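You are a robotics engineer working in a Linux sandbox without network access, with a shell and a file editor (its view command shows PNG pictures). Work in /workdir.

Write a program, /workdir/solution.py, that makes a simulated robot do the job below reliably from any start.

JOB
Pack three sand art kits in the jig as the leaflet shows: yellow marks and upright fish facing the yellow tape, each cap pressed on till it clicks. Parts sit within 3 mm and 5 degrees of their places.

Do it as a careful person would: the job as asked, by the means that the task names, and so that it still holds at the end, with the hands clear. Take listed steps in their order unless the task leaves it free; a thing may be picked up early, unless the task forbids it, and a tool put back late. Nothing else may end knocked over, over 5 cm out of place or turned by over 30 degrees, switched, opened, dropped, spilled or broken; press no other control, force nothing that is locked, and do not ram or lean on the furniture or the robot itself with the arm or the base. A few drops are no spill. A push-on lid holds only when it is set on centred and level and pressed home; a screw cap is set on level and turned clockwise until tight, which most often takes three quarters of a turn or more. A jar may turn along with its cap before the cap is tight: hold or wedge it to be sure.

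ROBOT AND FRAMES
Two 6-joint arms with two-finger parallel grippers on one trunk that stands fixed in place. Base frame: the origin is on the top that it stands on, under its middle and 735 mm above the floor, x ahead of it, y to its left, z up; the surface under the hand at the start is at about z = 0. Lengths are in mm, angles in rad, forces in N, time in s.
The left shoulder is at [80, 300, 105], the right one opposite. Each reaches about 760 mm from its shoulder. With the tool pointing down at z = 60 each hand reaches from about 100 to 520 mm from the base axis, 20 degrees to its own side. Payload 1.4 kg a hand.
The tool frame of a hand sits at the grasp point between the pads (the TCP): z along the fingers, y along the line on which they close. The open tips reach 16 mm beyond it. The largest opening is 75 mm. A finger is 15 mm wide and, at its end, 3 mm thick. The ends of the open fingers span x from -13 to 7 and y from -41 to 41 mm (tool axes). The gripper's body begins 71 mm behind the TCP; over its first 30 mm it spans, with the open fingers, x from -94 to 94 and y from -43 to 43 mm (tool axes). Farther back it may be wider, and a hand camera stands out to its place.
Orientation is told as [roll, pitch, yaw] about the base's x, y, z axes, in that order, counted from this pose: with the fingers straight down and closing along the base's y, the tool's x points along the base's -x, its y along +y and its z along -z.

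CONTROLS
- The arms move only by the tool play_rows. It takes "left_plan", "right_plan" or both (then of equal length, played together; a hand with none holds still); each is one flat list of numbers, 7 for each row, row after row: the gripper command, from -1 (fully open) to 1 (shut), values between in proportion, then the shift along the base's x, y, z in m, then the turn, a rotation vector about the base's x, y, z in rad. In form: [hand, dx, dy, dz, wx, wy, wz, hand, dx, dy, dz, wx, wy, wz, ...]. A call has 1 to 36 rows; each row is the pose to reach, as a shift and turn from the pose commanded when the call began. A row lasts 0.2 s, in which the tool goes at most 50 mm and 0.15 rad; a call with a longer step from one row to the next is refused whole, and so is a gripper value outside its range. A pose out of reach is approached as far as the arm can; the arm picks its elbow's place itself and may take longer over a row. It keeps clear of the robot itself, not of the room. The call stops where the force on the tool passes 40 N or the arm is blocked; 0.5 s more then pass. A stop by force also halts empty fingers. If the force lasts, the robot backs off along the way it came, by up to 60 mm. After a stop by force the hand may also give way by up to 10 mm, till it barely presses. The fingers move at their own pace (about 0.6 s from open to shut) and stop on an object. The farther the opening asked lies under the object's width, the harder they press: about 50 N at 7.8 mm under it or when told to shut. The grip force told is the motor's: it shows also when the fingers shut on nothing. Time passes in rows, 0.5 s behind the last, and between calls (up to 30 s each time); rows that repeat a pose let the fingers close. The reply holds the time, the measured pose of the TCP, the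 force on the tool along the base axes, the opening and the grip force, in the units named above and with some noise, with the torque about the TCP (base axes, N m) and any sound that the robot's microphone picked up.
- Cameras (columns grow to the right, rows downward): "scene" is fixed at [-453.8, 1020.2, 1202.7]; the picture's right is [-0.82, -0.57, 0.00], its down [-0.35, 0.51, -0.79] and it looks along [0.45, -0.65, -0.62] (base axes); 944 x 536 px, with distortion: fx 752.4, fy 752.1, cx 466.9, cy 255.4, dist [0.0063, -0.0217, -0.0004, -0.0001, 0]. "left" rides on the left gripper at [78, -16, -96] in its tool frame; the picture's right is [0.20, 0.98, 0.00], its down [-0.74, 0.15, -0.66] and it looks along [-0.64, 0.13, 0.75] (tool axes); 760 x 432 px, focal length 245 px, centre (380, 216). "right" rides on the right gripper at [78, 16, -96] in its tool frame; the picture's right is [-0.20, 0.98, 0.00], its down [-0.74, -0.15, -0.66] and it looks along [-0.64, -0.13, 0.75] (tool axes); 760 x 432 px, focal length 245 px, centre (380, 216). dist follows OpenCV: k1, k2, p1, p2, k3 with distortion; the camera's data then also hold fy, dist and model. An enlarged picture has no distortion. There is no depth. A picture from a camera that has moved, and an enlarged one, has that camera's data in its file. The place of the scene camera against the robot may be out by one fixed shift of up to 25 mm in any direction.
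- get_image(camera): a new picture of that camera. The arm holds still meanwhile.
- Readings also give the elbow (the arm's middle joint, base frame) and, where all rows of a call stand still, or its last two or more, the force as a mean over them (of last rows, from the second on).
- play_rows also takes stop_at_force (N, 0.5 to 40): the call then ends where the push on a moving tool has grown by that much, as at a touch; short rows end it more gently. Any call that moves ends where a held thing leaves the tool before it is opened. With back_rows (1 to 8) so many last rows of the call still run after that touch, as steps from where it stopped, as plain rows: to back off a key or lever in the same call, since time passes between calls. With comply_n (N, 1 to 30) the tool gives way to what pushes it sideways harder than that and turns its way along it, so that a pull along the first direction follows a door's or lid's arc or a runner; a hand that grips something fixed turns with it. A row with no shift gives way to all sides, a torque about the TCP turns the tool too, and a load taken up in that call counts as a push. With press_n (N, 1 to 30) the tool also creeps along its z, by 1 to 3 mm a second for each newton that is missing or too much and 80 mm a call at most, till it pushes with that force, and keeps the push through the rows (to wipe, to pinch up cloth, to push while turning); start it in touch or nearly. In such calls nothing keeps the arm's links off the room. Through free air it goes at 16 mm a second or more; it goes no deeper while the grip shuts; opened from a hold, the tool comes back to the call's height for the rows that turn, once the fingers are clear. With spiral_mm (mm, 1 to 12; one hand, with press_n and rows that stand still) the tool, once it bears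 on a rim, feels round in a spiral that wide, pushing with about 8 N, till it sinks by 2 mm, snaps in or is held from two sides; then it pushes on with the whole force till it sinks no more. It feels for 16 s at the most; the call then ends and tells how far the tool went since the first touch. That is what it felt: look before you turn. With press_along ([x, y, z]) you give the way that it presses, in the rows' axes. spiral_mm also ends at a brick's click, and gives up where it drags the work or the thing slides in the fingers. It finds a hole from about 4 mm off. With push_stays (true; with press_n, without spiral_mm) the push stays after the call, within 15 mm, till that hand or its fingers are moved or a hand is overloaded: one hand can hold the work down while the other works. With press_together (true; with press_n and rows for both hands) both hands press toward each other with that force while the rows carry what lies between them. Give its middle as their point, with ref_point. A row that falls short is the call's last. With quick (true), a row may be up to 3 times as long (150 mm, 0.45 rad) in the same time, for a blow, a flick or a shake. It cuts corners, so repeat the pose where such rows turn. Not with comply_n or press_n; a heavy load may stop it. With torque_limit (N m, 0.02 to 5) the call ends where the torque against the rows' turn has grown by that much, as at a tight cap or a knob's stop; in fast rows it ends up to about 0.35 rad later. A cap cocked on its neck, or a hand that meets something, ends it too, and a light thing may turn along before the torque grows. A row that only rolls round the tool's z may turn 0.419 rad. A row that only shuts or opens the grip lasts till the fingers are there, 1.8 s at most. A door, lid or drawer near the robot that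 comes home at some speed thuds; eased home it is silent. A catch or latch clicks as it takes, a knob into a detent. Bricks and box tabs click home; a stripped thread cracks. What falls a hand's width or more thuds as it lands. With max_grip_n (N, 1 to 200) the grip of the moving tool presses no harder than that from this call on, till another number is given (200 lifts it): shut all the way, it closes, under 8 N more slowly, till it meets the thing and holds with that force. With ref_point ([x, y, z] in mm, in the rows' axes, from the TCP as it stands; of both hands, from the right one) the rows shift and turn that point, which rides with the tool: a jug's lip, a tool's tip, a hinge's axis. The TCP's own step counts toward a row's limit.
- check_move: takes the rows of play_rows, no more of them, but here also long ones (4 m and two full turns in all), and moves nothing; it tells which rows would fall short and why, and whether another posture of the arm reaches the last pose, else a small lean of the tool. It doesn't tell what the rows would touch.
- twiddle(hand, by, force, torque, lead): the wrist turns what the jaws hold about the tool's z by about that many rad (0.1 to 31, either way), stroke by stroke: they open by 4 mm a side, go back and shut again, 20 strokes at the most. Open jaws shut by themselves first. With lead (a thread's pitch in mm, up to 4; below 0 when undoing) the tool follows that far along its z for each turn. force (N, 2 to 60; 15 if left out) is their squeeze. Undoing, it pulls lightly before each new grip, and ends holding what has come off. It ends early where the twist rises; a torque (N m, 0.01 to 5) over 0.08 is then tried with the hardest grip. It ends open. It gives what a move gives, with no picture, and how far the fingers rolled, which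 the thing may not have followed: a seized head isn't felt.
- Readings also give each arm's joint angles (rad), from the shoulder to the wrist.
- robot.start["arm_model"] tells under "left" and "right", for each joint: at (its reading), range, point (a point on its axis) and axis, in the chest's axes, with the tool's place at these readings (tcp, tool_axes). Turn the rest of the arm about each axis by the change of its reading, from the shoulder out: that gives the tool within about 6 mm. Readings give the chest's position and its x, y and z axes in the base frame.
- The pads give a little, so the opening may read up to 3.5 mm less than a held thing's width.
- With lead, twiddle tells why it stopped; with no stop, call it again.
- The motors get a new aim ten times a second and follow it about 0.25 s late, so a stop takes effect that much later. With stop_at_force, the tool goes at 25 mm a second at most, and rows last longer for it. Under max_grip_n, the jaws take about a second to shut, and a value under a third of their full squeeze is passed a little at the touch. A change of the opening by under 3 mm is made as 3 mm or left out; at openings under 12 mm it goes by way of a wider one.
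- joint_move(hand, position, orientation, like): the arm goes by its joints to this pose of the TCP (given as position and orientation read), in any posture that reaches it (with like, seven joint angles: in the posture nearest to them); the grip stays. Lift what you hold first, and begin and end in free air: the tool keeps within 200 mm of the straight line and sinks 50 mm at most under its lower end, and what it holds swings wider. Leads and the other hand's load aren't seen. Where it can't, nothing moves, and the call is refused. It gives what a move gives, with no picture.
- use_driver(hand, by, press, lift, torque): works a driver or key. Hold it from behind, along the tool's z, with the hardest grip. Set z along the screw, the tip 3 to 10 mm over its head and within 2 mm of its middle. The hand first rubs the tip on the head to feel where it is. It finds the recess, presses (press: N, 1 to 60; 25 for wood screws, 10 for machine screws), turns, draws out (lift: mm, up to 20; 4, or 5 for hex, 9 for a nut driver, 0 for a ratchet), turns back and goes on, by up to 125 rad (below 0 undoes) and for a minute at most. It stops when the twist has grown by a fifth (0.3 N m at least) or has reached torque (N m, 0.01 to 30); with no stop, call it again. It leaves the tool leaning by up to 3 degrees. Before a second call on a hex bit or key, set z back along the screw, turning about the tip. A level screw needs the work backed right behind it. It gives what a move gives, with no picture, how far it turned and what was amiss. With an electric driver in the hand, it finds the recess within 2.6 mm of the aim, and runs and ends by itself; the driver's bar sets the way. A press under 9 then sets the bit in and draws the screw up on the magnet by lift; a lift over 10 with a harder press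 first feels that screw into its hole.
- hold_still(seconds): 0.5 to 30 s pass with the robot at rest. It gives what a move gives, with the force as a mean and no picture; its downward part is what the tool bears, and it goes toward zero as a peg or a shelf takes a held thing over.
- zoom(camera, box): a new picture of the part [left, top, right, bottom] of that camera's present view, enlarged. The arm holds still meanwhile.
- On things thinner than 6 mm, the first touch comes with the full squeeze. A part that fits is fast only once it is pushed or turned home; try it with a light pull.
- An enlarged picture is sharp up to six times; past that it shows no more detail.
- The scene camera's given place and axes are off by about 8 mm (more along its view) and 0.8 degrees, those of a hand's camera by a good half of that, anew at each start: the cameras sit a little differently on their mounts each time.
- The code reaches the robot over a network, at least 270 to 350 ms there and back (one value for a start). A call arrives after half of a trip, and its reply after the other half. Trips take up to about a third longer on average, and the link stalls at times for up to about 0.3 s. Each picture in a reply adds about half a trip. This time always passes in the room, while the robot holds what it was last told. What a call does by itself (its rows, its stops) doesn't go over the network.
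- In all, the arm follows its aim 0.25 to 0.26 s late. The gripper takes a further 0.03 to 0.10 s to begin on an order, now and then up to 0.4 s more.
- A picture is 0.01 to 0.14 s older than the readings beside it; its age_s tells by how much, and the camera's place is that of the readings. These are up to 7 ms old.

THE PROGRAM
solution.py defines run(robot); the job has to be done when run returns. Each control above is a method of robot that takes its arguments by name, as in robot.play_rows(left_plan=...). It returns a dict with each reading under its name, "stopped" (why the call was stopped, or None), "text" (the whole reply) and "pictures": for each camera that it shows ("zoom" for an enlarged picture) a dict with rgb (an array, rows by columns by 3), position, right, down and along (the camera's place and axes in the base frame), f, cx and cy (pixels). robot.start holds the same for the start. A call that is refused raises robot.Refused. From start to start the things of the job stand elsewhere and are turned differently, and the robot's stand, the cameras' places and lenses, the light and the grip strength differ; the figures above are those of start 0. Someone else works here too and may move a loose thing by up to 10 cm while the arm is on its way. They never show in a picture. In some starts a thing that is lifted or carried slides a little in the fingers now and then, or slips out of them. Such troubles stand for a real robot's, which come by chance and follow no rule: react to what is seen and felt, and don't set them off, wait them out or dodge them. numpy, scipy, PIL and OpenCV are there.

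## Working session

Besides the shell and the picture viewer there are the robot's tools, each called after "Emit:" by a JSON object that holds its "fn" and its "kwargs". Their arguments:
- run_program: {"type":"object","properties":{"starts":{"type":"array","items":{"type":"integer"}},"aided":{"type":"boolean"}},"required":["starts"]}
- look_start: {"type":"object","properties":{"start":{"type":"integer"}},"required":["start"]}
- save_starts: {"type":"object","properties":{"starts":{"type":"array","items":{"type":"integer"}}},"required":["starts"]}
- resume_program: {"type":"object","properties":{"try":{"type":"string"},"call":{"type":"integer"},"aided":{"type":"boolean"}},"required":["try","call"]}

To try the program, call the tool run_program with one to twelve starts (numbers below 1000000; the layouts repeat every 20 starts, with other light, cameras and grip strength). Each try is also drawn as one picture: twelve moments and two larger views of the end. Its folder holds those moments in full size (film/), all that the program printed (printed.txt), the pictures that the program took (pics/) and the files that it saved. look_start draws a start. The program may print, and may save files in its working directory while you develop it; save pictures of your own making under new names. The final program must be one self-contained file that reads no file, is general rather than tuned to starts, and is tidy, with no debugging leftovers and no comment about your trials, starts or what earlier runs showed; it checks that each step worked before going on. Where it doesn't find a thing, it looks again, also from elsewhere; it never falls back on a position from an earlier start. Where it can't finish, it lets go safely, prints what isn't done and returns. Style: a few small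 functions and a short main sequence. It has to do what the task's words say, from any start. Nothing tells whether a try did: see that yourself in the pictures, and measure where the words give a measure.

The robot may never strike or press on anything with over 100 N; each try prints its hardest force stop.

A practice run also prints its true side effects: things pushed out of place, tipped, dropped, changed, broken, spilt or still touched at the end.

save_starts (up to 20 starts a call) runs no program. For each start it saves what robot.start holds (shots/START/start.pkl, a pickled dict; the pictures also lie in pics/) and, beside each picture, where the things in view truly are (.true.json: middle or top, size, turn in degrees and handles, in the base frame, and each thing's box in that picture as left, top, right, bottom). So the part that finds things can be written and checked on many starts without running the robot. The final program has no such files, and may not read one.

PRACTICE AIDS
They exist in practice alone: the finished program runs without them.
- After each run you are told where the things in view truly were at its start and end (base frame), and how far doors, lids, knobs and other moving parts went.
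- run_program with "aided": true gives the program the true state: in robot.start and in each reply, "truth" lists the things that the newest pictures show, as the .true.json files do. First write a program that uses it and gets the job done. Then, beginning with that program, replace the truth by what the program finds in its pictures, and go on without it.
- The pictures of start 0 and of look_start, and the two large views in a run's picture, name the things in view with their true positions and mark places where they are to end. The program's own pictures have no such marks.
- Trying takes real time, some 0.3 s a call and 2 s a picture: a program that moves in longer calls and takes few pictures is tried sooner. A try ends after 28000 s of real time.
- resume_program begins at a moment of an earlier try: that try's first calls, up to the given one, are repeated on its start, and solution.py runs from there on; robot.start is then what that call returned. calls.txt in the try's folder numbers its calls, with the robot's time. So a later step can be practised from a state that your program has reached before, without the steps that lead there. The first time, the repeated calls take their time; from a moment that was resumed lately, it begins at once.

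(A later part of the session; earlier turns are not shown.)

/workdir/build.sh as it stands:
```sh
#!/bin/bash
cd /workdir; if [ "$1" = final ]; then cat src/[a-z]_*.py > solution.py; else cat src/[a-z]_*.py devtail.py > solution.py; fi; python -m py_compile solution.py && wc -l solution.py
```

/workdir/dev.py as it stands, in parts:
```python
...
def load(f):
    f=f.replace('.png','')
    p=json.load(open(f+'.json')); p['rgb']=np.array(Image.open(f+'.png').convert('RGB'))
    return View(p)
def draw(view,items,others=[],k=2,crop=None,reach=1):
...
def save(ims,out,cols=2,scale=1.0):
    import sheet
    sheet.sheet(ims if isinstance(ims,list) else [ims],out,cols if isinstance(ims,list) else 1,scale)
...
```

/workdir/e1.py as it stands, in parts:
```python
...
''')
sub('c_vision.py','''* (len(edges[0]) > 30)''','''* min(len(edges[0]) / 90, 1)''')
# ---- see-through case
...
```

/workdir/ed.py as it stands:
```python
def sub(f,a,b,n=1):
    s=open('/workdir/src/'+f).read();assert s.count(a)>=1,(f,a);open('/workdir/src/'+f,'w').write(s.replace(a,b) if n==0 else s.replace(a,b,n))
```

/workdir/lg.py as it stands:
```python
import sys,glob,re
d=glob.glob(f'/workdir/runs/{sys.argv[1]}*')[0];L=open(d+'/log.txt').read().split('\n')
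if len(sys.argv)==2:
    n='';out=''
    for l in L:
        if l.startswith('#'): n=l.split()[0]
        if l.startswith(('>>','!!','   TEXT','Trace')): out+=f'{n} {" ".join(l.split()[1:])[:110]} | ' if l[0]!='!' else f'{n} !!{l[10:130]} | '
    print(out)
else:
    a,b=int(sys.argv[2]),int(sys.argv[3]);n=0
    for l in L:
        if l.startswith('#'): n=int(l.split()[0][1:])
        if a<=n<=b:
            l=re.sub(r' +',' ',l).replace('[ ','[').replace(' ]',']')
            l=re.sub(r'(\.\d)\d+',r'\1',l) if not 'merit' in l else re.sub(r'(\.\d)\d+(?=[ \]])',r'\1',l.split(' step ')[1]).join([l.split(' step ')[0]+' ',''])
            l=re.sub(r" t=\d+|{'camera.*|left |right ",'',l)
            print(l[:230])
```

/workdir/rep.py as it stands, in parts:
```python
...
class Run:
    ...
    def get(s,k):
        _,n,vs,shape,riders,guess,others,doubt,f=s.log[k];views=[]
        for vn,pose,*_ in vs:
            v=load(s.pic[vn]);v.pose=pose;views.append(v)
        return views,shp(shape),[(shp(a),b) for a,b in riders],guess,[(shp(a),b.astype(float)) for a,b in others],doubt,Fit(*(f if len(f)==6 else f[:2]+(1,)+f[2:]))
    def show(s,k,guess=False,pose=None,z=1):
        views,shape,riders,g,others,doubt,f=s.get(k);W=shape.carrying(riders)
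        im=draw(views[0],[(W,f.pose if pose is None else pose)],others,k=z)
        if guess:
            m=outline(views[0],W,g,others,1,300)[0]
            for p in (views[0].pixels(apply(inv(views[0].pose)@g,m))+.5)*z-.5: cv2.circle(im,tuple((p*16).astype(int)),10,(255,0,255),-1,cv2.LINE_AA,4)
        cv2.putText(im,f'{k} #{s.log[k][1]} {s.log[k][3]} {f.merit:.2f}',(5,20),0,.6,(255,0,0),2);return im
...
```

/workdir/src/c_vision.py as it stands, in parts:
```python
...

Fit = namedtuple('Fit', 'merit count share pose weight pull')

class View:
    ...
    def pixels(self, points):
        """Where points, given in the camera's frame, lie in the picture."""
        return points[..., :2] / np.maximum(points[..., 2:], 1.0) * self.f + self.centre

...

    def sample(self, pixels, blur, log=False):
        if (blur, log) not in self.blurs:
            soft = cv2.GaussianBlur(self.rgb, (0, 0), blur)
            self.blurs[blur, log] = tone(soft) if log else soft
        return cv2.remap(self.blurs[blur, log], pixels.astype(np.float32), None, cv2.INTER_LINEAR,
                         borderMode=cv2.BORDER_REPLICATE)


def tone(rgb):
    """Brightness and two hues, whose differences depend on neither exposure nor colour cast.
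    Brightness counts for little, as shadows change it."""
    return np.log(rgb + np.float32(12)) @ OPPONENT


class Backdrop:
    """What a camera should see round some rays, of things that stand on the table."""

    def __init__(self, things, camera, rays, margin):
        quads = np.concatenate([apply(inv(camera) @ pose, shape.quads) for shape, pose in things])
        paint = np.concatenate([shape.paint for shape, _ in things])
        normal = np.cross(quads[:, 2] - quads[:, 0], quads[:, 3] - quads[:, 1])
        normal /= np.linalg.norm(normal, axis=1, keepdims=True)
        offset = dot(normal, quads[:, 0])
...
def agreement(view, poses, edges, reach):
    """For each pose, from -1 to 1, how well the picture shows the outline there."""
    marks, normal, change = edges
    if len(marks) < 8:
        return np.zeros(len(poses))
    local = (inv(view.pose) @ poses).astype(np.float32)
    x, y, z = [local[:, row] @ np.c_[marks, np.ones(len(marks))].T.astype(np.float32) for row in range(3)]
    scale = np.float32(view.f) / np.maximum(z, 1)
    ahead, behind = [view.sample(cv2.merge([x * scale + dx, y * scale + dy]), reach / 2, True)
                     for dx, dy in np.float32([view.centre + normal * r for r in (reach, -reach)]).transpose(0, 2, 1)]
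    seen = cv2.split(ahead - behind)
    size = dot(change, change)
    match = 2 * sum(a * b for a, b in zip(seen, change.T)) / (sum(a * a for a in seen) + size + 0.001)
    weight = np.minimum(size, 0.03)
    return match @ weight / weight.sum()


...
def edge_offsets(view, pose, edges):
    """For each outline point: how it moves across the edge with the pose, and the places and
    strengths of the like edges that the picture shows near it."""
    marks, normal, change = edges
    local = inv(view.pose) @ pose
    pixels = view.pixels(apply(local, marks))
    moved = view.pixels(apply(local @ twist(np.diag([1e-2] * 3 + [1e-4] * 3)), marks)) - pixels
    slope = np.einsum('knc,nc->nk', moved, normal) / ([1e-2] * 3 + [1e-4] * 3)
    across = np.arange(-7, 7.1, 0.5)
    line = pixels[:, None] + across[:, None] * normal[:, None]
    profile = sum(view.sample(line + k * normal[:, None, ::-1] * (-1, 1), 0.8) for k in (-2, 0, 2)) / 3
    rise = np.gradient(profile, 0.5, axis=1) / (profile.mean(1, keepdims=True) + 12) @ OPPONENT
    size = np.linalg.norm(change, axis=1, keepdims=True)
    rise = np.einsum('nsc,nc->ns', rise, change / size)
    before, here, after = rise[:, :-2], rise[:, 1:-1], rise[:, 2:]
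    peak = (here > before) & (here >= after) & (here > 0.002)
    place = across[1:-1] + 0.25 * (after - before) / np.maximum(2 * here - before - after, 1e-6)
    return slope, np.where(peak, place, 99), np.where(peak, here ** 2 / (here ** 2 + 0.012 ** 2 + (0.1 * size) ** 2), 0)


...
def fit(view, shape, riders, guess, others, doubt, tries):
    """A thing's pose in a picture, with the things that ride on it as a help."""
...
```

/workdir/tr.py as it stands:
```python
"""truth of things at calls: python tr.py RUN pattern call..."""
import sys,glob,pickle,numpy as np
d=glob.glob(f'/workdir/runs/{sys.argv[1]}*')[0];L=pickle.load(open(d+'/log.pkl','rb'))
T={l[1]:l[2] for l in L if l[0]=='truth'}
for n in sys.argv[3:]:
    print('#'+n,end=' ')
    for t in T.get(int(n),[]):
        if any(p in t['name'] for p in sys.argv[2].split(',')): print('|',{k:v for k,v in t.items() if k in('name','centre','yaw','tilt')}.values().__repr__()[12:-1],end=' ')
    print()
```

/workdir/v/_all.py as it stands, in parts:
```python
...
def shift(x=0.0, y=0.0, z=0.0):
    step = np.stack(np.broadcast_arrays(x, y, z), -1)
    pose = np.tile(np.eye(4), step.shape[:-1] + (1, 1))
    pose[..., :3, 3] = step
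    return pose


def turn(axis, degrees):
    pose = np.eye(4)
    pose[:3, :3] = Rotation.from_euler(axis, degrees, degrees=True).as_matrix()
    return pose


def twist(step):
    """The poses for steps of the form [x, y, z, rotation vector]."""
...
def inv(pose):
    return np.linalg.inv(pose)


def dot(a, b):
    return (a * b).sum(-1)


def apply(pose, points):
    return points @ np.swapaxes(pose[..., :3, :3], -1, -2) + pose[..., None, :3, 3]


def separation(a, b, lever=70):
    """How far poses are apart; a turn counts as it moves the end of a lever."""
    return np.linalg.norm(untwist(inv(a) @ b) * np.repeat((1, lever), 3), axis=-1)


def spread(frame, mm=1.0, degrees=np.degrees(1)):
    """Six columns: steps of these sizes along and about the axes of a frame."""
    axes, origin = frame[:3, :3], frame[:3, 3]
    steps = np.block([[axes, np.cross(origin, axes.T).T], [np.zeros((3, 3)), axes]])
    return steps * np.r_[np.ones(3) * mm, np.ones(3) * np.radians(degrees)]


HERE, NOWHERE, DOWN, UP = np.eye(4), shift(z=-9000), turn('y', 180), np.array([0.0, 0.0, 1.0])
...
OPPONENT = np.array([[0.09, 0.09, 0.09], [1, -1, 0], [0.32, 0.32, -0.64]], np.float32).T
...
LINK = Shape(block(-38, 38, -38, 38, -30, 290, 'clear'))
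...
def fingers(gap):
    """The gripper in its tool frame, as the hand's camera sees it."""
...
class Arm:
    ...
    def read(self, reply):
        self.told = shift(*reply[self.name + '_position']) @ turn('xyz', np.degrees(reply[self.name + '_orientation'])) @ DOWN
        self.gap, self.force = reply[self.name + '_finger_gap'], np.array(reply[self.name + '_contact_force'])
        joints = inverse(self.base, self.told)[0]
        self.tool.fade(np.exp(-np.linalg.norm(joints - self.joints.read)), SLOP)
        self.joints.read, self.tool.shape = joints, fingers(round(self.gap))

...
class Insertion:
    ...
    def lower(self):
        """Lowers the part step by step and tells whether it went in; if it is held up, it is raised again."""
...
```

```bash
cd /workdir && python lg.py 018_start11 346 372 | cut -c1-150 | grep -v "fingers merit";python tr.py 018_start11 board 352 357 361; python lg.py 018_start7 390 413 | cut -c1-150 | grep -v "fingers merit"
```

```text
#346 rows=4 d=[2.2 3.0 -7.5] p=[248. -86.1 175.4] f=[-0.6 -0.4 -0.9] gap=1.1 
 lag 9 [] [-0.2] lead [0.4 0.6 0.0]
#347 rows=6 d=[4.1 3.9 -8.7] p=[252.5 -82.1 167.2] f=[-0.7 -0.5 0.2] gap=1.1 
 lag 19 [] [0.7] lead [0.1 0.6 -0.5]
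#348 rows=5 d=[1.1 1.7 -16.0] p=[253.8 -80.7 153.4] f=[-0.3 0.1 -0.5] gap=1.1 
 lag 34.7 [] [2.2] lead [-0. 0.9 -2.7]
#349 rows=1 d=[0. -0.9 2.7] p=[253.3 -81. 153.6] f=[-0.2 -0.3 -1.4] gap=1.1 
#350 rows=1 d=[0. 0. 0.] p=[253.9 -81.2 153.3] f=[-0.3 0. -0.2] gap=30.2 {'max_grip_n': 200} 
#351 rows=1 d=[0.0 0.0 10.] p=[253.7 -80.5 163.4] f=[0.5 0.3 1.] gap=30.2 
#352 zoom 
 fit[1008] BOARD merit 0.18 n 107 sh 0.63 [-0.1 -0.0 0.5 0.3 -0.3 -0.0] sd [0.7 0.8 0.9 1.0 0.6 0.6]
 fit[1009] BOARD merit 0.59 n 159 sh 0.70 [1.2 0.3 9.4 -2.7 -0.6 -2.5] sd [1.1 1.1 15.0 2.0 2.0 1.0]
>> press board BOARD[259. -72. 22.]
#353 rows=17 d=[112.5 -221.0 453.6] p=[368.3 -300.7 614.1] f=[-1.3 0.4 -2.3] gap=30.2 
#354 rows=1 d=[0. 0. 0.] p=[177.3 48.7 278.3] f=[-0.8 0.1 -0.5] gap=0.0 {'max_grip_n': 200} 
#355 rows=16 d=[76.2 -115.6 -82.6] p=[252.4 -65.6 195.3] f=[-0.1 1.4 -0.9] gap=0.0 
#356 get_image 
 fit[1017] JIG merit 0.60 n 300 sh 0.99 [-2.5 -2.2 0.3 -1.1 0.6 0.0] sd [2.4 2.3 1.4 0.5 0.5 0.5]
 fit[1018] RACK merit 0.69 n 300 sh 0.44 [-1.6 0.3 -1.8 -0.0 0.2 -0.0] sd [2.2 2.9 1.9 0.2 0.2 0.8]
#357 zoom 
 fit[1020] BOARD merit 0.30 n 300 sh 0.69 [-0.0 -0.1 0.4 0.9 0.4 0.1] sd [1.1 1.2 1.4 0.8 0.6 0.6]
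#358 rows=3 d=[1.3 -4.0 -11.7] p=[253.7 -70.6 186.4] f=[1.6 -2.9 1.4] gap=0.0 
#359 zoom 
 fit[1024] BOARD merit 0.35 n 300 sh 0.67 [0.3 -0.7 -0.1 0.4 0.1 0.1] sd [1.0 1.3 0.6 0.7 0.5 0.5]
#360 rows=2 d=[0.5 -0.2 -8.0] p=[253.6 -70.8 175.8] f=[-1.6 3.1 -2.9] gap=0.0 
#361 zoom 
 fit[1028] BOARD merit 0.34 n 300 sh 0.65 [-0.7 0.9 -0.5 0.0 0.3 0.2] sd [0.9 1.3 0.5 0.6 0.5 0.4]
#362 rows=3 d=[0.4 0.5 -11.9] p=[254.4 -71.5 161.4] f=[1.3 -1.8 1.2] gap=0.0 
#363 rows=3 d=[-0. -0. -8.] p=[253.8 -71.5 154.5] f=[2.2 -3.8 3.2] gap=0.0 
#364 rows=3 d=[-0. -0. -8.] p=[254.5 -71.6 151.4] f=[1.6 -2.7 3.5] gap=0.0 
#365 rows=3 d=[-0. -0. -8.] p=[254.7 -71.9 150.9] f=[1. -0.5 6.3] gap=0.0 
#366 rows=3 d=[-0. -0. -8.] p=[255.2 -74.4 150.9] f=[0.1 0.7 8.] gap=0.0 
#367 rows=3 d=[-0. -0. -8.] p=[255.1 -74.9 150.5] f=[-0.4 0.4 10.8] gap=0.0 
#368 rows=3 d=[-0. -0. -8.] p=[255.5 -76.2 149.9] f=[-0.4 1.1 11.8] gap=0.0 
#369 rows=3 d=[-0. -0. -8.] p=[255.6 -77.2 149.6] f=[-1.2 2.1 16.1] gap=0.0 
#370 rows=5 d=[1.2 -5.7 44.2] p=[254.5 -76.2 152.3] f=[-0.7 1. -1.5] gap=0.0 
#371 rows=4 d=[-0.1 4.5 28.3] p=[256.1 -71.3 180.1] f=[-1.6 1.7 -0.5] gap=0.0 
!! SETBACK a board would not go home
>> take_stock board
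#372 rows=18 d=[104.1 371.7 446.3] p=[362. 298.6 626.] f=[0.3 -1. 2.1] gap=0.0 
#352 | ['fish picture board', [250.0, -75.0, 73.0], 8.0, 0] | ['fish picture board', [358.0, -58.0, 73.0], 8.0, 0] | ['fish picture board', [144.0, -93.0, 73.0], 9.0, 0] 
#357 | ['fish picture board', [250.0, -75.0, 73.0], 8.0, 0] | ['fish picture board', [358.0, -58.0, 73.0], 8.0, 0] | ['fish picture board', [144.0, -93.0, 73.0], 9.0, 0] 
#361 | ['fish picture board', [250.0, -75.0, 73.0], 8.0, 0] | ['fish picture board', [358.0, -58.0, 73.0], 8.0, 0] | ['fish picture board', [144.0, -93.0, 73.0], 9.0, 0] 
#390 rows=2 d=[1.1 0.8 -4.3] p=[164.5 -108. 169.4] f=[0.9 0.3 1.] gap=4.8 
 lag 0 [] [0.1] lead [1.5 0.0 -0.5]
#391 rows=4 d=[2.1 2.6 -9.4] p=[166.9 -106.3 160.] f=[-2.3 -0.3 -2.2] gap=4.8 
 lag 9 [] [0.0] lead [1.2 0.9 -0.6]
#392 rows=6 d=[1.0 3.6 -10.4] p=[168.3 -102.6 149.] f=[-1. 0.1 0.6] gap=4.8 
 lag 18.6 [] [-0.4] lead [0.9 0.9 -0.0]
#393 rows=1 d=[-0.9 -0.9 0.0] p=[168. -102.7 149.2] f=[0. 0.1 0.1] gap=4.8 
#394 rows=1 d=[0. 0. 0.] p=[166.6 -98.1 149.7] f=[-0.8 0.7 1.4] gap=33.7 {'max_grip_n': 200} 
#395 rows=1 d=[0.0 -0.1 10.0] p=[166.4 -102.1 158.4] f=[-1.5 -0.9 -1.4] gap=33.7 
#396 zoom 
 fit[1064] STRIP merit 0.10 n 146 sh 0.64 [1.4 -0.2 -0.1 0.7 0.1 -0.0] sd [0.8 0.8 0.9 1.0 0.6 0.6]
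 fit[1065] STRIP merit 0.14 n 100 sh 0.61 [2.0 -0.5 -0.0 0.2 3.7 0.] sd [1.1 1.1 15.0 2.0 2.0 1.0]
#397 zoom 
 fit[1067] STRIP merit 0.47 n 86 sh 0.23 [1.8 0.3 -1.4 0.9 0.8 -0.4] sd [1.4 1.3 1.2 1.0 0.7 0.7]
 fit[1068] STRIP merit 0.70 n 127 sh 0.28 [-0.0 0.5 14.1 -3.0 0.1 0.3] sd [1.6 1.5 15.0 2.0 2.0 1.0]
>> press strip STRIP[169. -119. 26.]
#398 rows=23 d=[175.7 264.1 368.2] p=[360.1 304.1 623.4] f=[0.7 -0.7 2.3] gap=75.1 
#399 rows=1 d=[0. 0. 0.] p=[166.9 -102.2 158.2] f=[-0.3 0.2 0.1] gap=0.0 {'max_grip_n': 200} 
#400 rows=2 d=[1.7 -6.3 35.2] p=[169.7 -109.1 192.2] f=[0. 0.5 -0.6] gap=0.0 
#401 get_image 
 fit[1076] JIG merit 0.74 n 300 sh 0.57 [0.1 -0.1 -0.8 -0.0 -0.0 0.0] sd [1.7 1.7 1.2 0.3 0.4 0.4]
 fit[1077] RACK merit 0.72 n 300 sh 0.74 [0. 1.1 0.6 0.1 -0.1 0.1] sd [1.1 2. 1.9 0.3 0.3 0.3]
 fit[1078] TRAY merit 0.80 n 300 sh 0.92 [0.2 0.0 -1.3 -0.0 -0.1 -0.] sd [0.9 1.7 1.3 0.2 0.1 0.3]
#402 zoom 
 fit[1080] STRIP merit 0.70 n 147 sh 0.28 [0.3 1.2 1.5 -0.2 0.3 -0.4] sd [1.3 0.9 4.2 0.6 1.1 0.6]
#403 rows=2 d=[-1.3 -0.7 -10.0] p=[168.4 -110.6 184.2] f=[1.8 1.6 1.5] gap=0.0 
#404 zoom 
 fit[1084] STRIP merit 0.67 n 153 sh 0.28 [0.3 1.2 -0.5 0.1 -0.1 -0.0] sd [1.4 1. 1.5 0.4 0.7 0.4]
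#405 rows=2 d=[0.1 0.1 -7.6] p=[168.3 -109.8 177.2] f=[-0.1 -1.1 -2.] gap=0.0 
#406 zoom 
 fit[1088] STRIP merit 0.39 n 111 sh 0.25 [0.2 0.3 -0.2 0.3 -0.0 -0.1] sd [1.4 0.8 1.0 0.3 0.6 0.3]
#407 rows=3 d=[0.1 -0.4 -14.9] p=[167.7 -110.3 162.4] f=[0. 1.1 0.3] gap=0.0 
#408 rows=3 d=[-0. -0. -8.] p=[167.7 -110.1 153.6] f=[0.8 0. 1.3] gap=0.0 
#409 rows=3 d=[-0. -0. -8.] p=[167.8 -110.3 150.8] f=[0.6 0.3 3.9] gap=0.0 
#410 rows=3 d=[-0. -0. -8.] p=[167.7 -110.5 150.6] f=[0.4 -0.5 10.8] gap=0.0 
#411 rows=3 d=[-0. -0. -8.] p=[167.1 -110.5 150.] f=[0.3 -2.2 17.9] gap=0.0 
#412 rows=2 d=[-0.6 -0.2 19.6] p=[167.1 -110.1 151.1] f=[0.3 -0.9 1.8] gap=0.0 
#413 rows=4 d=[0.6 -0.0 30.4] p=[167.3 -111.1 178.2] f=[0.1 0.1 -0.6] gap=0.0 
!! SETBACK a strip would not go home
>> take_stock strip
```

```bash
cd /workdir && cat > ts.py <<'E'
"""true in-hand motion: truth of held part against the tool's read pose, from first lift to the next opening"""
from rep import *
KN={'case':'case','board':'picture board','strip':'strip','stick':'stick','cap':'cap'}
for d in sorted(sum([glob.glob(f'/workdir/runs/{a}*') for a in sys.argv[1:]],[])):
    if not os.path.exists(d+'/log.pkl'): continue
    L=pickle.load(open(d+'/log.pkl','rb'));T={l[1]:l[2] for l in L if l[0]=='truth'}
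    if not T: continue
    txt=open(d+'/log.txt').read();pics={int(l.split()[0][1:]) for l in txt.split('\n') if l.startswith('#') and l.split()[1] in('get_image','zoom')}
    P={l[1]:l for l in L if l[0]=='play'};state={};held={};out=[]
    for n in range(1,max(T)+1):
        if n in P:
            _,_,h,pl,o,r,_=P[n];state[h]=shift(*r['position'])@turn('xyz',np.degrees(r['orientation']))@DOWN
            if 'max_grip_n' in o:
                if held.get(h): out.append(held[h])
                held[h]=[] if o['max_grip_n']<200 else None
        if n in pics:
            for h,tr in held.items():
                if tr is None: continue
                c=[(np.linalg.norm(np.array(t['centre'])-state[h][:3,3]),t) for t in T.get(n,[]) if any(k in t['name'] for k in KN.values()) and t['centre'][2]>85 and (not tr or t['name']==tr[0][1])]
                if c and min(c,key=lambda x:x[0])[0]<62:
                    t=min(c,key=lambda x:x[0])[1];pose=shift(*t['centre'])@turn('z',t['yaw'])
                    tr.append((n,t['name'],(inv(state[h])@pose)[:3,3],t.get('tilt',0)))
    s=''
    for tr in out:
        dv=np.array([x[2] for x in tr])-tr[0][2];k=np.linalg.norm(dv[:,[0,2]],axis=1).argmax()
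        if np.linalg.norm(dv[k,[0,2]])>9: s+=f' | {tr[0][1].split()[-1]} #{tr[0][0]}-{tr[k][0]} {dv[k].round()}'
    print(d[14:],len(out),s)
E
python ts.py 013 014 015 016 017 018 2>&1 | cut -c1-330
```

```text
013_start0 0 
013_start1 12  | strip #301-306 [ -3.  -4. -12.]
013_start2 6 
013_start3 0 
013_start4 0 
013_start5 14  | case #99-102 [-10.   1.   2.] | case #132-137 [12.  3.  1.] | strip #334-337 [-9. -7. -1.] | stick #434-439 [-10.  -7.  -1.]
013_start6 0 
013_start8 0 
014_start0 0 
014_start30 0 
015_start30 0 
016_start30 0 
017_start0 6 
017_start1 22  | strip #336-347 [ -3.  -1. -11.] | stick #583-586 [ -7.  -4. -14.]
017_start2 16  | board #250-340 [-7.  1. -6.] | strip #422-521 [6. 6. 9.]
017_start3 15  | case #64-75 [-14.   4.   0.] | case #102-114 [-17.   5.  -0.] | case #141-152 [-17.  -1.  -4.] | stick #488-500 [-15.  -5.   2.] | stick #528-539 [-11.  -3.   2.] | cap #609-779 [-25.  17. -20.]
017_start4 17  | case #140-152 [ 8. -4.  5.] | board #179-182 [-13. -17.   7.] | board #259-262 [ -8. -14.   5.] | strip #297-300 [-13. -23.   7.] | strip #377-380 [-15. -22.   8.] | stick #417-429 [-15. -27.   7.] | stick #457-466 [ -9. -16.   6.] | stick #497-505 [ -8. -12.   4.]
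017_start5 12  | case #100-108 [-12.   1.   2.] | case #138-149 [10.  3.  1.] | strip #369-372 [-11.  -7.  -3.] | stick #484-487 [-11.  -7.  -2.]
017_start6 19  | case #172-175 [-12.  -2.   1.] | stick #455-466 [-10.  -5.   2.] | stick #493-504 [-10.  -7.   3.] | stick #532-536 [-9. -5.  4.]
017_start8 8  | case #66-69 [-8.  7.  7.] | case #144-147 [ 7. 15. 10.] | board #182-191 [-13.  -6.   4.] | board #223-401 [19. -1.  7.] | board #443-446 [-11.  -7.   3.] | strip #481-490 [-19. -11.   2.] | strip #521-533 [-12.  -9.   2.]
018_start0 13 
018_start10 2  | case #76-125 [18. -3.  2.] | case #245-458 [-29.  19.   4.]
018_start11 6  | case #143-150 [ 5. -7.  9.] | board #185-243 [-9. -1. -9.]
018_start3 19  | case #63-71 [-13.   3.  -1.] | case #101-113 [-17.   5.   0.] | case #140-149 [-20.   2.  -5.] | strip #343-365 [-11.  -7.   6.] | stick #504-507 [-14.  -6.   2.] | stick #545-548 [-11.  -2.   2.] | cap #776-911 [46. -0.  5.]
018_start5 19  | case #104-107 [-10.  -0.   2.] | case #142-145 [11.  4.  1.] | strip #394-397 [-11.  -6.  -3.] | cap #713-874 [  6.   5. -28.]
018_start7 9  | case #62-73 [-14.   1.   2.] | case #99-107 [-18.  -6.   4.] | case #136-144 [-28. -14.   6.] | strip #335-346 [ -7. -11.   7.]
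018_start8 17  | case #147-155 [10. 14.  9.] | board #185-197 [-14.  -7.   2.] | board #226-229 [17.  3.  2.] | board #267-276 [-10.  -7.   2.] | strip #307-316 [-13. -11.   4.] | strip #347-359 [-18. -10.   4.] | stick #428-431 [-18. -17.   3.] | stick #467-476 [-12. -14.   3.] | stick #507-510 [-10.  -6.   3.]
018_start9 19  | case #64-73 [-20.  21.   5.] | case #102-106 [-21.  20.   3.] | case #140-144 [-25.  22.   5.] | board #179-182 [-22.  -5.   5.] | strip #333-345 [ 20. -20. -10.] | strip #375-387 [ 16. -17. -14.] | strip #433-445 [ 28. -15. -15.] | stick #473-482 [ 22. -10.  -3.] | stick #512-515 [-12. -23.  -0.] | stick #552-5
```

```bash
cd /workdir && cat > wv.py <<'E'
"""watch views: the first fits of a held part by the other camera"""
from rep import *
import re
def watches(d):
    r=Run(d);L=r.log;txt=open(r.dir+'/log.txt').read().split('\n');out=[];state=0
    for i,l in enumerate(txt):
        if l.startswith('>> put'): state=1;arm=l.split()[2]
        elif l.startswith('>> hand_over'): state=1;arm=l.split()[2]
        elif l.startswith(('>>','!!')): state=0
        elif state==1 and l.startswith('#') and 'zoom' in l and arm not in l:
            ks=[]
            for m in txt[i+1:]:
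                if not m.startswith('    fit'): break
                ks.append(int(re.findall(r'fit\[(\d+)',m)[0]))
            out.append(ks);state=0
    return r,out
if __name__=='__main__':
  for d in sorted(sum([glob.glob(f'/workdir/runs/{a}*') for a in sys.argv[1:]],[])):
    r,W=watches(d);s=''
    for ks in W:
        l=r.log[ks[0]];f=l[-1];cam=l[2][0][1][:3,3];v=l[5][:3,3]-cam;el=np.degrees(np.arcsin(-v[2]/np.linalg.norm(v)))
        b=max(ks,key=lambda k:r.log[k][-1][0]);fb=r.log[b][-1]
        s+=f' {l[3][:3].lower()}{f[0]*100:.0f}'+(f'@{el:.0f}[{ks[0]}]' if f[0]<.5 else '')+(f'>{fb[0]*100:.0f}/{separation(f[3],fb[3]):.0f}' if fb[0]>max(f[0]+.12,.4) else '')
    print(d[14:],s)
E
python wv.py 018
```

```text
018_start0  cas57 cas75 cas74 cas64 cas47@2[685] cas29@31[732] cas15@28[784]>60/5 boa73 boa84 boa33@25[1062] str61 str17@15[1261]>62/95 str-6@53[1355]>52/94 str13@35[1455]>48/22 str23@17[1558] str43@42[1663]>68/34 str81 str74 str5@39[2115]>57/37 str37@39[2210]>76/53 str64 str19@15[2414] str62
018_start10  cas10@27[417] cas13@25[609] cas12@29[797] cas38@16[929] cas31@50[1114] cas1@32[1295] cas10@15[1479] cas62 cas70 cas61 cas70 cas7@23[2358]>42/16
018_start11  cas79 cas80 cas80 boa87 boa75 boa81 boa83
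018_start3  cas76 cas70 cas81 cas51 cas69 boa69 boa81 boa71 str8@49[937]>53/123 str7@58[1023]>57/121 str46@40[1118] str88 str39@40[1316] sti77 sti79 sti78 cap90 cap84 cap87 cap95 cap28@39[2406]>46/23
018_start5  cas79 cas77 cas72 boa35@42[653] boa73 boa63 str20@23[932] str68 str57 sti69 sti87 sti53>79/7 cap93 cap91 cap90 cap80 cap69 cap73 cap75 cap79 cap81 cap79 cap51>72/10 cap78 cap84 cap82 cap87 cap26@24[2986]>80/14
018_start7  cas71 cas76 cas71 boa88 boa46@35[662]>85/9 boa83 str89 str53 str88
018_start8  cas68 cas62 cas74 boa58 boa26@44[702] boa80 str83 str44@48[982] str70 sti75 sti86 sti39@56[1348]>74/5 cap92 cap90 cap93 cap93 cap90
018_start9  cas56 cas77 cas62 boa80 boa72 boa25@50[752] boa48@33[798] boa41@45[848]>66/3 str60 str60 str35@35[1166] sti74 sti63 sti82 cap93 cap92 cap2@-24[1780]>81/89 cap56>95/9 cap82 cap91
```

```bash
cd /workdir && cat > mv.py <<'E'
"""fit overlays from several runs: mv.py run:idx[g] ..."""
from rep import *
ims=[];R={}
for a in sys.argv[1:]:
    n,k=a.split(':');r=R.setdefault(n,Run(n));ims.append(r.show(int(k.rstrip('g')),k.endswith('g')))
save(ims,'v/a.png',min(len(ims),2 if len(ims)<=4 else 3),1.0 if len(ims)<=4 else .7)
E
python mv.py 018_start0:784 018_start0:1062 018_start3:937 018_start5:653 018_start5:932 018_start7:662 018_start8:702 018_start8:1348 018_start9:752 018_start9:1166 018_start9:1780 018_start3:2406
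```

```text
(no output)
```

View /workdir/v/a.png

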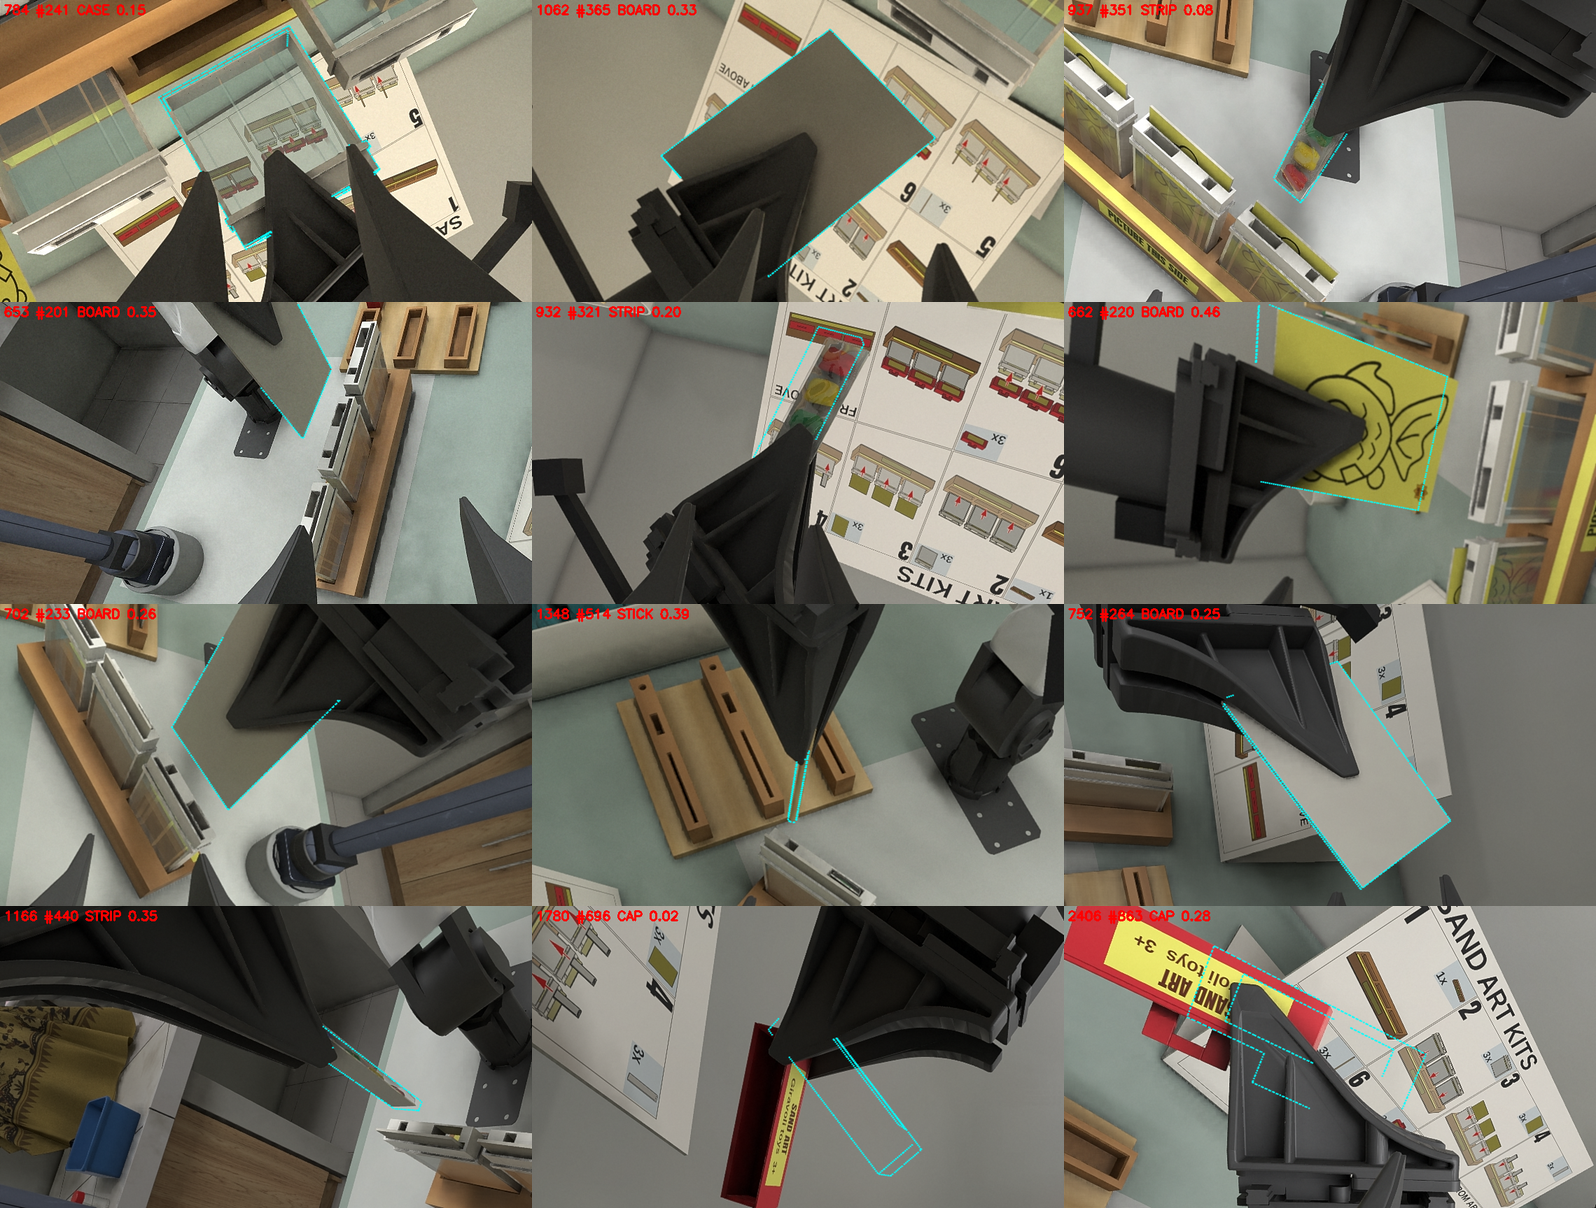

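```bash
cd /workdir && cat dev.py | head -30; cp -r src src_018; cat > e3.py <<'E'
from ed import sub
sub('c_vision.py','''    def sample(self, pixels, blur, log=False):
        if (blur, log) not in self.blurs:
            soft = cv2.GaussianBlur(self.rgb, (0, 0), blur)
            self.blurs[blur, log] = tone(soft) if log else soft
        return cv2.remap(self.blurs[blur, log], pixels.astype(np.float32), None, cv2.INTER_LINEAR,
                         borderMode=cv2.BORDER_REPLICATE)
''','''    def sample(self, pixels, blur, feature=np.asarray):
        if (blur, feature) not in self.blurs:
            self.blurs[blur, feature] = feature(cv2.GaussianBlur(self.rgb, (0, 0), blur))
        return cv2.remap(self.blurs[blur, feature], pixels.astype(np.float32), None, cv2.INTER_LINEAR,
                         borderMode=cv2.BORDER_REPLICATE)
''')
sub('c_vision.py','''class Backdrop:''','''def slant(rgb):
    """Cosine and sine of twice the angle at which an edge runs, whichever of its sides is brighter."""
    down, right = np.gradient(np.log(rgb + np.float32(12)), axis=(0, 1))
    xx, yy, xy = dot(right, right), dot(down, down), dot(right, down)
    floor = np.float32(PP['k']) * np.median(xx + yy) + np.float32(PP['e']) ** 2
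    return cv2.merge([xx - yy, 2 * xy]) / (xx + yy + floor)[..., None]


class Backdrop:''')
sub('c_vision.py','''    ahead, behind = [view.sample(cv2.merge([x * scale + dx, y * scale + dy]), reach / 2, True)
                     for dx, dy in np.float32([view.centre + normal * r for r in (reach, -reach)]).transpose(0, 2, 1)]
    seen = cv2.split(ahead - behind)
    size = dot(change, change)
    match = 2 * sum(a * b for a, b in zip(seen, change.T)) / (sum(a * a for a in seen) + size + 0.001)
    weight = np.minimum(size, 0.03)
    return match @ weight / weight.sum()
''','''    pixels = cv2.merge([x * scale, y * scale])
    ahead, behind = [view.sample(pixels + np.float32(view.centre + normal * r), reach / 2, tone) for r in (reach, -reach)]
    seen = cv2.split(ahead - behind)
    size = dot(change, change)
    match = 2 * sum(a * b for a, b in zip(seen, change.T)) / (sum(a * a for a in seen) + size + 0.001)
    faint, (across, down) = size < PP['faint'] ** 2, normal.T.astype(np.float32)
    cos, sin = cv2.split(view.sample(pixels + np.float32(view.centre), reach / 2, slant))
    match = np.where(faint, PP['a'] * match + PP['b'] * (cos * (across ** 2 - down ** 2) + sin * 2 * across * down), match)
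    weight = np.clip(size, PP['w'], 0.03)
    return match @ weight / weight.sum()
''')
sub('c_vision.py','''    rise = np.gradient(profile, 0.5, axis=1) / (profile.mean(1, keepdims=True) + 12) @ OPPONENT
    size = np.linalg.norm(change, axis=1, keepdims=True)
    rise = np.einsum('nsc,nc->ns', rise, change / size)
''','''    rise = np.gradient(profile, 0.5, axis=1) / (profile.mean(1, keepdims=True) + 12) @ OPPONENT
    size = np.linalg.norm(change, axis=1, keepdims=True)
    rise = np.maximum(np.einsum('nsc,nc->ns', rise, change / size), PP['r'] * abs(rise[..., 0]) * (size < PP['faint']))
''')
sub('c_vision.py',"Fit = namedtuple","PP = dict(k=4, e=0.012, faint=0.12, a=0.15, b=0.85, w=0.012, r=0.7)\nFit = namedtuple")
E
python e3.py; ./build.sh; cat > ev.py <<'E'
"""offline test of held-part tracking on logged watch views"""
from wv import *
import time,dev
BAD={'018_start10':(0,1e9),'018_start0':(1300,1e9)}
def views():
    out=[]
    for d in sorted(glob.glob('/workdir/runs/018*')):
        r,W=watches(d);lo,hi=BAD.get(d[14:],(1e9,1e9))
        for ks in W:
            if lo<=ks[0]<=hi or len(out) and r.log[ks[0]][3]=='CAP' and (ks[0]>1700): continue
            if d[14:]=='018_start3' and ks[0] in(1023,1118): continue
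            out.append((d[14:],ks[0],r.get(ks[0]),r.log[ks[0]][3]))
    return out
if __name__=='__main__':
  V=views();print(len(V))
  for opt in sys.argv[1:]:
    P0=dict(PP);PP.update(eval(f'dict({opt})'));t=time.time();res={}
    for d,k,(vs,shape,riders,g,others,doubt,f),nm_ in V:
        v=vs[0];v.blurs={};f0=fit(v,shape,riders,g,others,doubt,3)
        tool=min([p for s,p in others if len(s.faces)==len(fingers(20).faces) and s is not LINK],key=lambda p:np.linalg.norm(p[:3,3]-g[:3,3]))
        local=inv(tool)@g;wide=np.hstack([doubt,spread(inv(local),(5,.1,7),(.2,7,.2))]);wide=np.linalg.cholesky(wide@wide.T)
        alt=[fit(v,shape,riders,tool@turn('y',a)@local,others,wide,1) for a in(0,30,-30,60,-60)]
        false=max([a.merit for a in alt if separation(a.pose,f0.pose)>5]+[0])
        rng=np.random.default_rng(k);s=twist(rng.normal(size=6)*(4,0,6,0,.1,0))
        f1=fit(v,shape,riders,tool@s@inv(tool)@f0.pose,others,wide,3)
        res.setdefault(nm_,[]).append((f0.merit,false,separation(f1.pose,f0.pose,40),separation(f0.pose,g,40),d,k))
    print(opt,'t=%.0f'%(time.time()-t))
    for n,R in res.items():
        a=np.array([x[:4] for x in R]);print(f'  {n:6}{len(R)} H0 {np.percentile(a[:,0],[0,10,50]).round(2)} false {np.percentile(a[:,1],[50,90,100]).round(2)} recovered {(a[:,2]<3).mean():.2f} step {np.median(a[:,3]):.1f}','danger',[(x[4][9:],x[5],round(float(x[0]),2),round(float(x[1]),2)) for x in R if x[1]>max(x[0]+.05,.4)])
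    PP.update(P0)
E
export OMP_NUM_THREADS=1 OPENBLAS_NUM_THREADS=1; (python ev.py "faint=0,w=0" > v/e1.txt & python ev.py "" > v/e2.txt; wait); cat v/e1.txt v/e2.txt
```

```text
import json, glob, pickle, time, os
from PIL import Image
_src=''.join(open(f).read() for f in sorted(glob.glob('/workdir/src/[a-z]_*.py')))
open('/workdir/v/_all.py','w').write(_src)
exec(compile(_src,'/workdir/v/_all.py','exec'))
np.set_printoptions(precision=2,suppress=True,linewidth=200)
def load(f):
    f=f.replace('.png','')
    p=json.load(open(f+'.json')); p['rgb']=np.array(Image.open(f+'.png').convert('RGB'))
    return View(p)
def draw(view,items,others=[],k=2,crop=None,reach=1):
    im=cv2.resize(view.rgb.astype(np.uint8),None,fx=k,fy=k,interpolation=cv2.INTER_CUBIC)
    for i,(shape,pose) in enumerate(items):
        m,n,c=outline(view,shape,pose,others+[x for j,x in enumerate(items) if j!=i],reach,3000)
        px=(view.pixels(apply(inv(view.pose)@pose,m))+0.5)*k-0.5
        col=[(0,255,255),(255,0,255),(0,255,0),(0,80,255)][i%4]
        for p in px: cv2.circle(im,tuple((p*16).astype(int)),10,col,-1,cv2.LINE_AA,4)
    if crop: im=im[crop[1]*k:crop[3]*k,crop[0]*k:crop[2]*k]
    return im
def save(ims,out,cols=2,scale=1.0):
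    import sheet
    sheet.sheet(ims if isinstance(ims,list) else [ims],out,cols if isinstance(ims,list) else 1,scale)
def camdoubt(view,pose,mm=8,deg=3):
    return spread(inv(pose)@view.pose,mm,deg)
def camerr(view,true,est):
    """true camera pose relative to the read one, in base axes"""
    C=true@inv(est)@view.pose
    return np.r_[C[:3,3]-view.pose[:3,3],np.degrees(Rotation.from_matrix(C[:3,:3]@view.pose[:3,:3].T).as_rotvec())]
def rectify(view,pose,x0,x1,y0,y1,k,grid=10):
    """picture of the plane z=0 of pose"""
1634 solution.py
90
faint=0,w=0 t=143
  CASE  27 H0 [0.27 0.49 0.71] false [0.22 0.47 0.65] recovered 0.70 step 2.6 danger [('0', 784, 0.27, 0.48)]
  BOARD 24 H0 [0.25 0.34 0.72] false [0.36 0.72 0.85] recovered 0.83 step 1.7 danger [('7', 662, 0.46, 0.85), ('9', 848, 0.42, 0.69)]
  STRIP 17 H0 [0.08 0.21 0.59] false [0.35 0.69 0.76] recovered 0.47 step 2.2 danger [('0', 1167, 0.61, 0.76), ('0', 1261, 0.21, 0.57), ('7', 933, 0.53, 0.67)]
  STICK 12 H0 [0.31 0.58 0.76] false [0.37 0.71 0.78] recovered 0.67 step 3.1 danger [('5', 1381, 0.58, 0.78), ('9', 1353, 0.63, 0.7)]
  CAP   10 H0 [0.89 0.89 0.92] false [0.13 0.28 0.51] recovered 1.00 step 2.7 danger []bash:  6135 Killed                     python ev.py "" > v/e2.txt
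```

```bash
cd /workdir && sed -i 's/        res.setdefault(nm_/        v.blurs={};res.setdefault(nm_/' ev.py && export OMP_NUM_THREADS=1 OPENBLAS_NUM_THREADS=1; (python ev.py "" "e=.006" > v/e1.txt & python ev.py "a=0,b=1,w=.02" "r=0" > v/e2.txt; wait); cat v/e1.txt v/e2.txt
```

```text
90
 t=88
  CASE  27 H0 [0.56 0.61 0.7 ] false [0.19 0.46 0.56] recovered 0.89 step 2.5 danger []
  BOARD 24 H0 [0.46 0.69 0.78] false [0.28 0.48 0.85] recovered 0.96 step 1.6 danger [('7', 662, 0.46, 0.85)]
  STRIP 17 H0 [0.19 0.41 0.59] false [0.37 0.53 0.82] recovered 0.53 step 2.2 danger [('7', 843, 0.76, 0.82), ('7', 933, 0.43, 0.5)]
  STICK 12 H0 [0.56 0.64 0.76] false [0.45 0.72 0.79] recovered 0.67 step 3.2 danger [('5', 1381, 0.56, 0.79), ('9', 1353, 0.63, 0.7)]
  CAP   10 H0 [0.86 0.88 0.91] false [0.17 0.27 0.46] recovered 1.00 step 2.7 danger []
e=.006 t=88
  CASE  27 H0 [0.49 0.62 0.71] false [0.18 0.35 0.58] recovered 0.85 step 2.5 danger []
  BOARD 24 H0 [0.46 0.68 0.78] false [0.25 0.63 0.85] recovered 0.96 step 1.6 danger [('7', 662, 0.46, 0.85)]
  STRIP 17 H0 [0.19 0.41 0.6 ] false [0.37 0.54 0.83] recovered 0.53 step 2.2 danger [('7', 843, 0.76, 0.83), ('7', 933, 0.42, 0.51)]
  STICK 12 H0 [0.54 0.63 0.76] false [0.36 0.72 0.78] recovered 0.67 step 3.2 danger [('5', 1381, 0.54, 0.78), ('9', 1353, 0.62, 0.69)]
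  CAP   10 H0 [0.86 0.88 0.91] false [0.17 0.34 0.46] recovered 1.00 step 2.7 danger []
90
a=0,b=1,w=.02 t=85
  CASE  27 H0 [0.57 0.61 0.71] false [0.22 0.45 0.66] recovered 0.93 step 2.5 danger []
  BOARD 24 H0 [0.47 0.7  0.81] false [0.25 0.59 0.85] recovered 0.96 step 1.5 danger [('7', 662, 0.47, 0.85)]
  STRIP 17 H0 [0.25 0.44 0.61] false [0.39 0.48 0.51] recovered 0.59 step 2.3 danger [('7', 933, 0.39, 0.48), ('9', 1031, 0.25, 0.41)]
  STICK 12 H0 [0.56 0.64 0.76] false [0.4  0.7  0.84] recovered 0.67 step 3.2 danger [('5', 1381, 0.56, 0.7), ('9', 1263, 0.74, 0.84), ('9', 1353, 0.63, 0.7)]
  CAP   10 H0 [0.84 0.87 0.9 ] false [0.13 0.3  0.5 ] recovered 1.00 step 2.7 danger []
r=0 t=88
  CASE  27 H0 [0.46 0.59 0.69] false [0.19 0.41 0.55] recovered 0.81 step 2.6 danger []
  BOARD 24 H0 [0.46 0.66 0.77] false [0.22 0.6  0.85] recovered 0.96 step 1.5 danger [('7', 662, 0.46, 0.85)]
  STRIP 17 H0 [0.2  0.36 0.52] false [0.37 0.57 0.79] recovered 0.53 step 2.2 danger [('0', 1167, 0.42, 0.48), ('7', 933, 0.41, 0.5)]
  STICK 12 H0 [0.47 0.52 0.76] false [0.63 0.72 0.78] recovered 0.67 step 3.4 danger [('5', 1381, 0.51, 0.78), ('9', 1353, 0.63, 0.69)]
  CAP   10 H0 [0.86 0.89 0.91] false [0.14 0.27 0.46] recovered 1.00 step 2.7 danger []
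```

```bash
cd /workdir && sed -i "s/a=0.15, b=0.85, w=0.012/a=0, b=1, w=0.02/" src/c_vision.py && cat > sv.py <<'E'
from ev import *
V=[x for x in views() if x[3]==sys.argv[1]];ims=[]
for d,k,(vs,shape,riders,g,others,doubt,f),_ in V[:18]:
    v=vs[0];f0=fit(v,shape,riders,g,others,doubt,3);im=draw(v,[(shape,f0.pose)],others,k=2)
    c=(v.pixels(apply(inv(v.pose)@f0.pose,np.array([[0,0,28.]])))[0]*2).astype(int).clip(200,[1320,664])
    im=cv2.resize(im[c[1]-200:c[1]+200,c[0]-200:c[0]+200],(270,270),interpolation=cv2.INTER_AREA);cv2.putText(im,f'{d[9:]}:{k} {f0.merit:.2f}',(5,20),0,.6,(255,0,0),2);ims.append(im);v.blurs={}
save(ims,'v/a.png',6,1)
E
python sv.py STRIP
```

```text
(no output)
```

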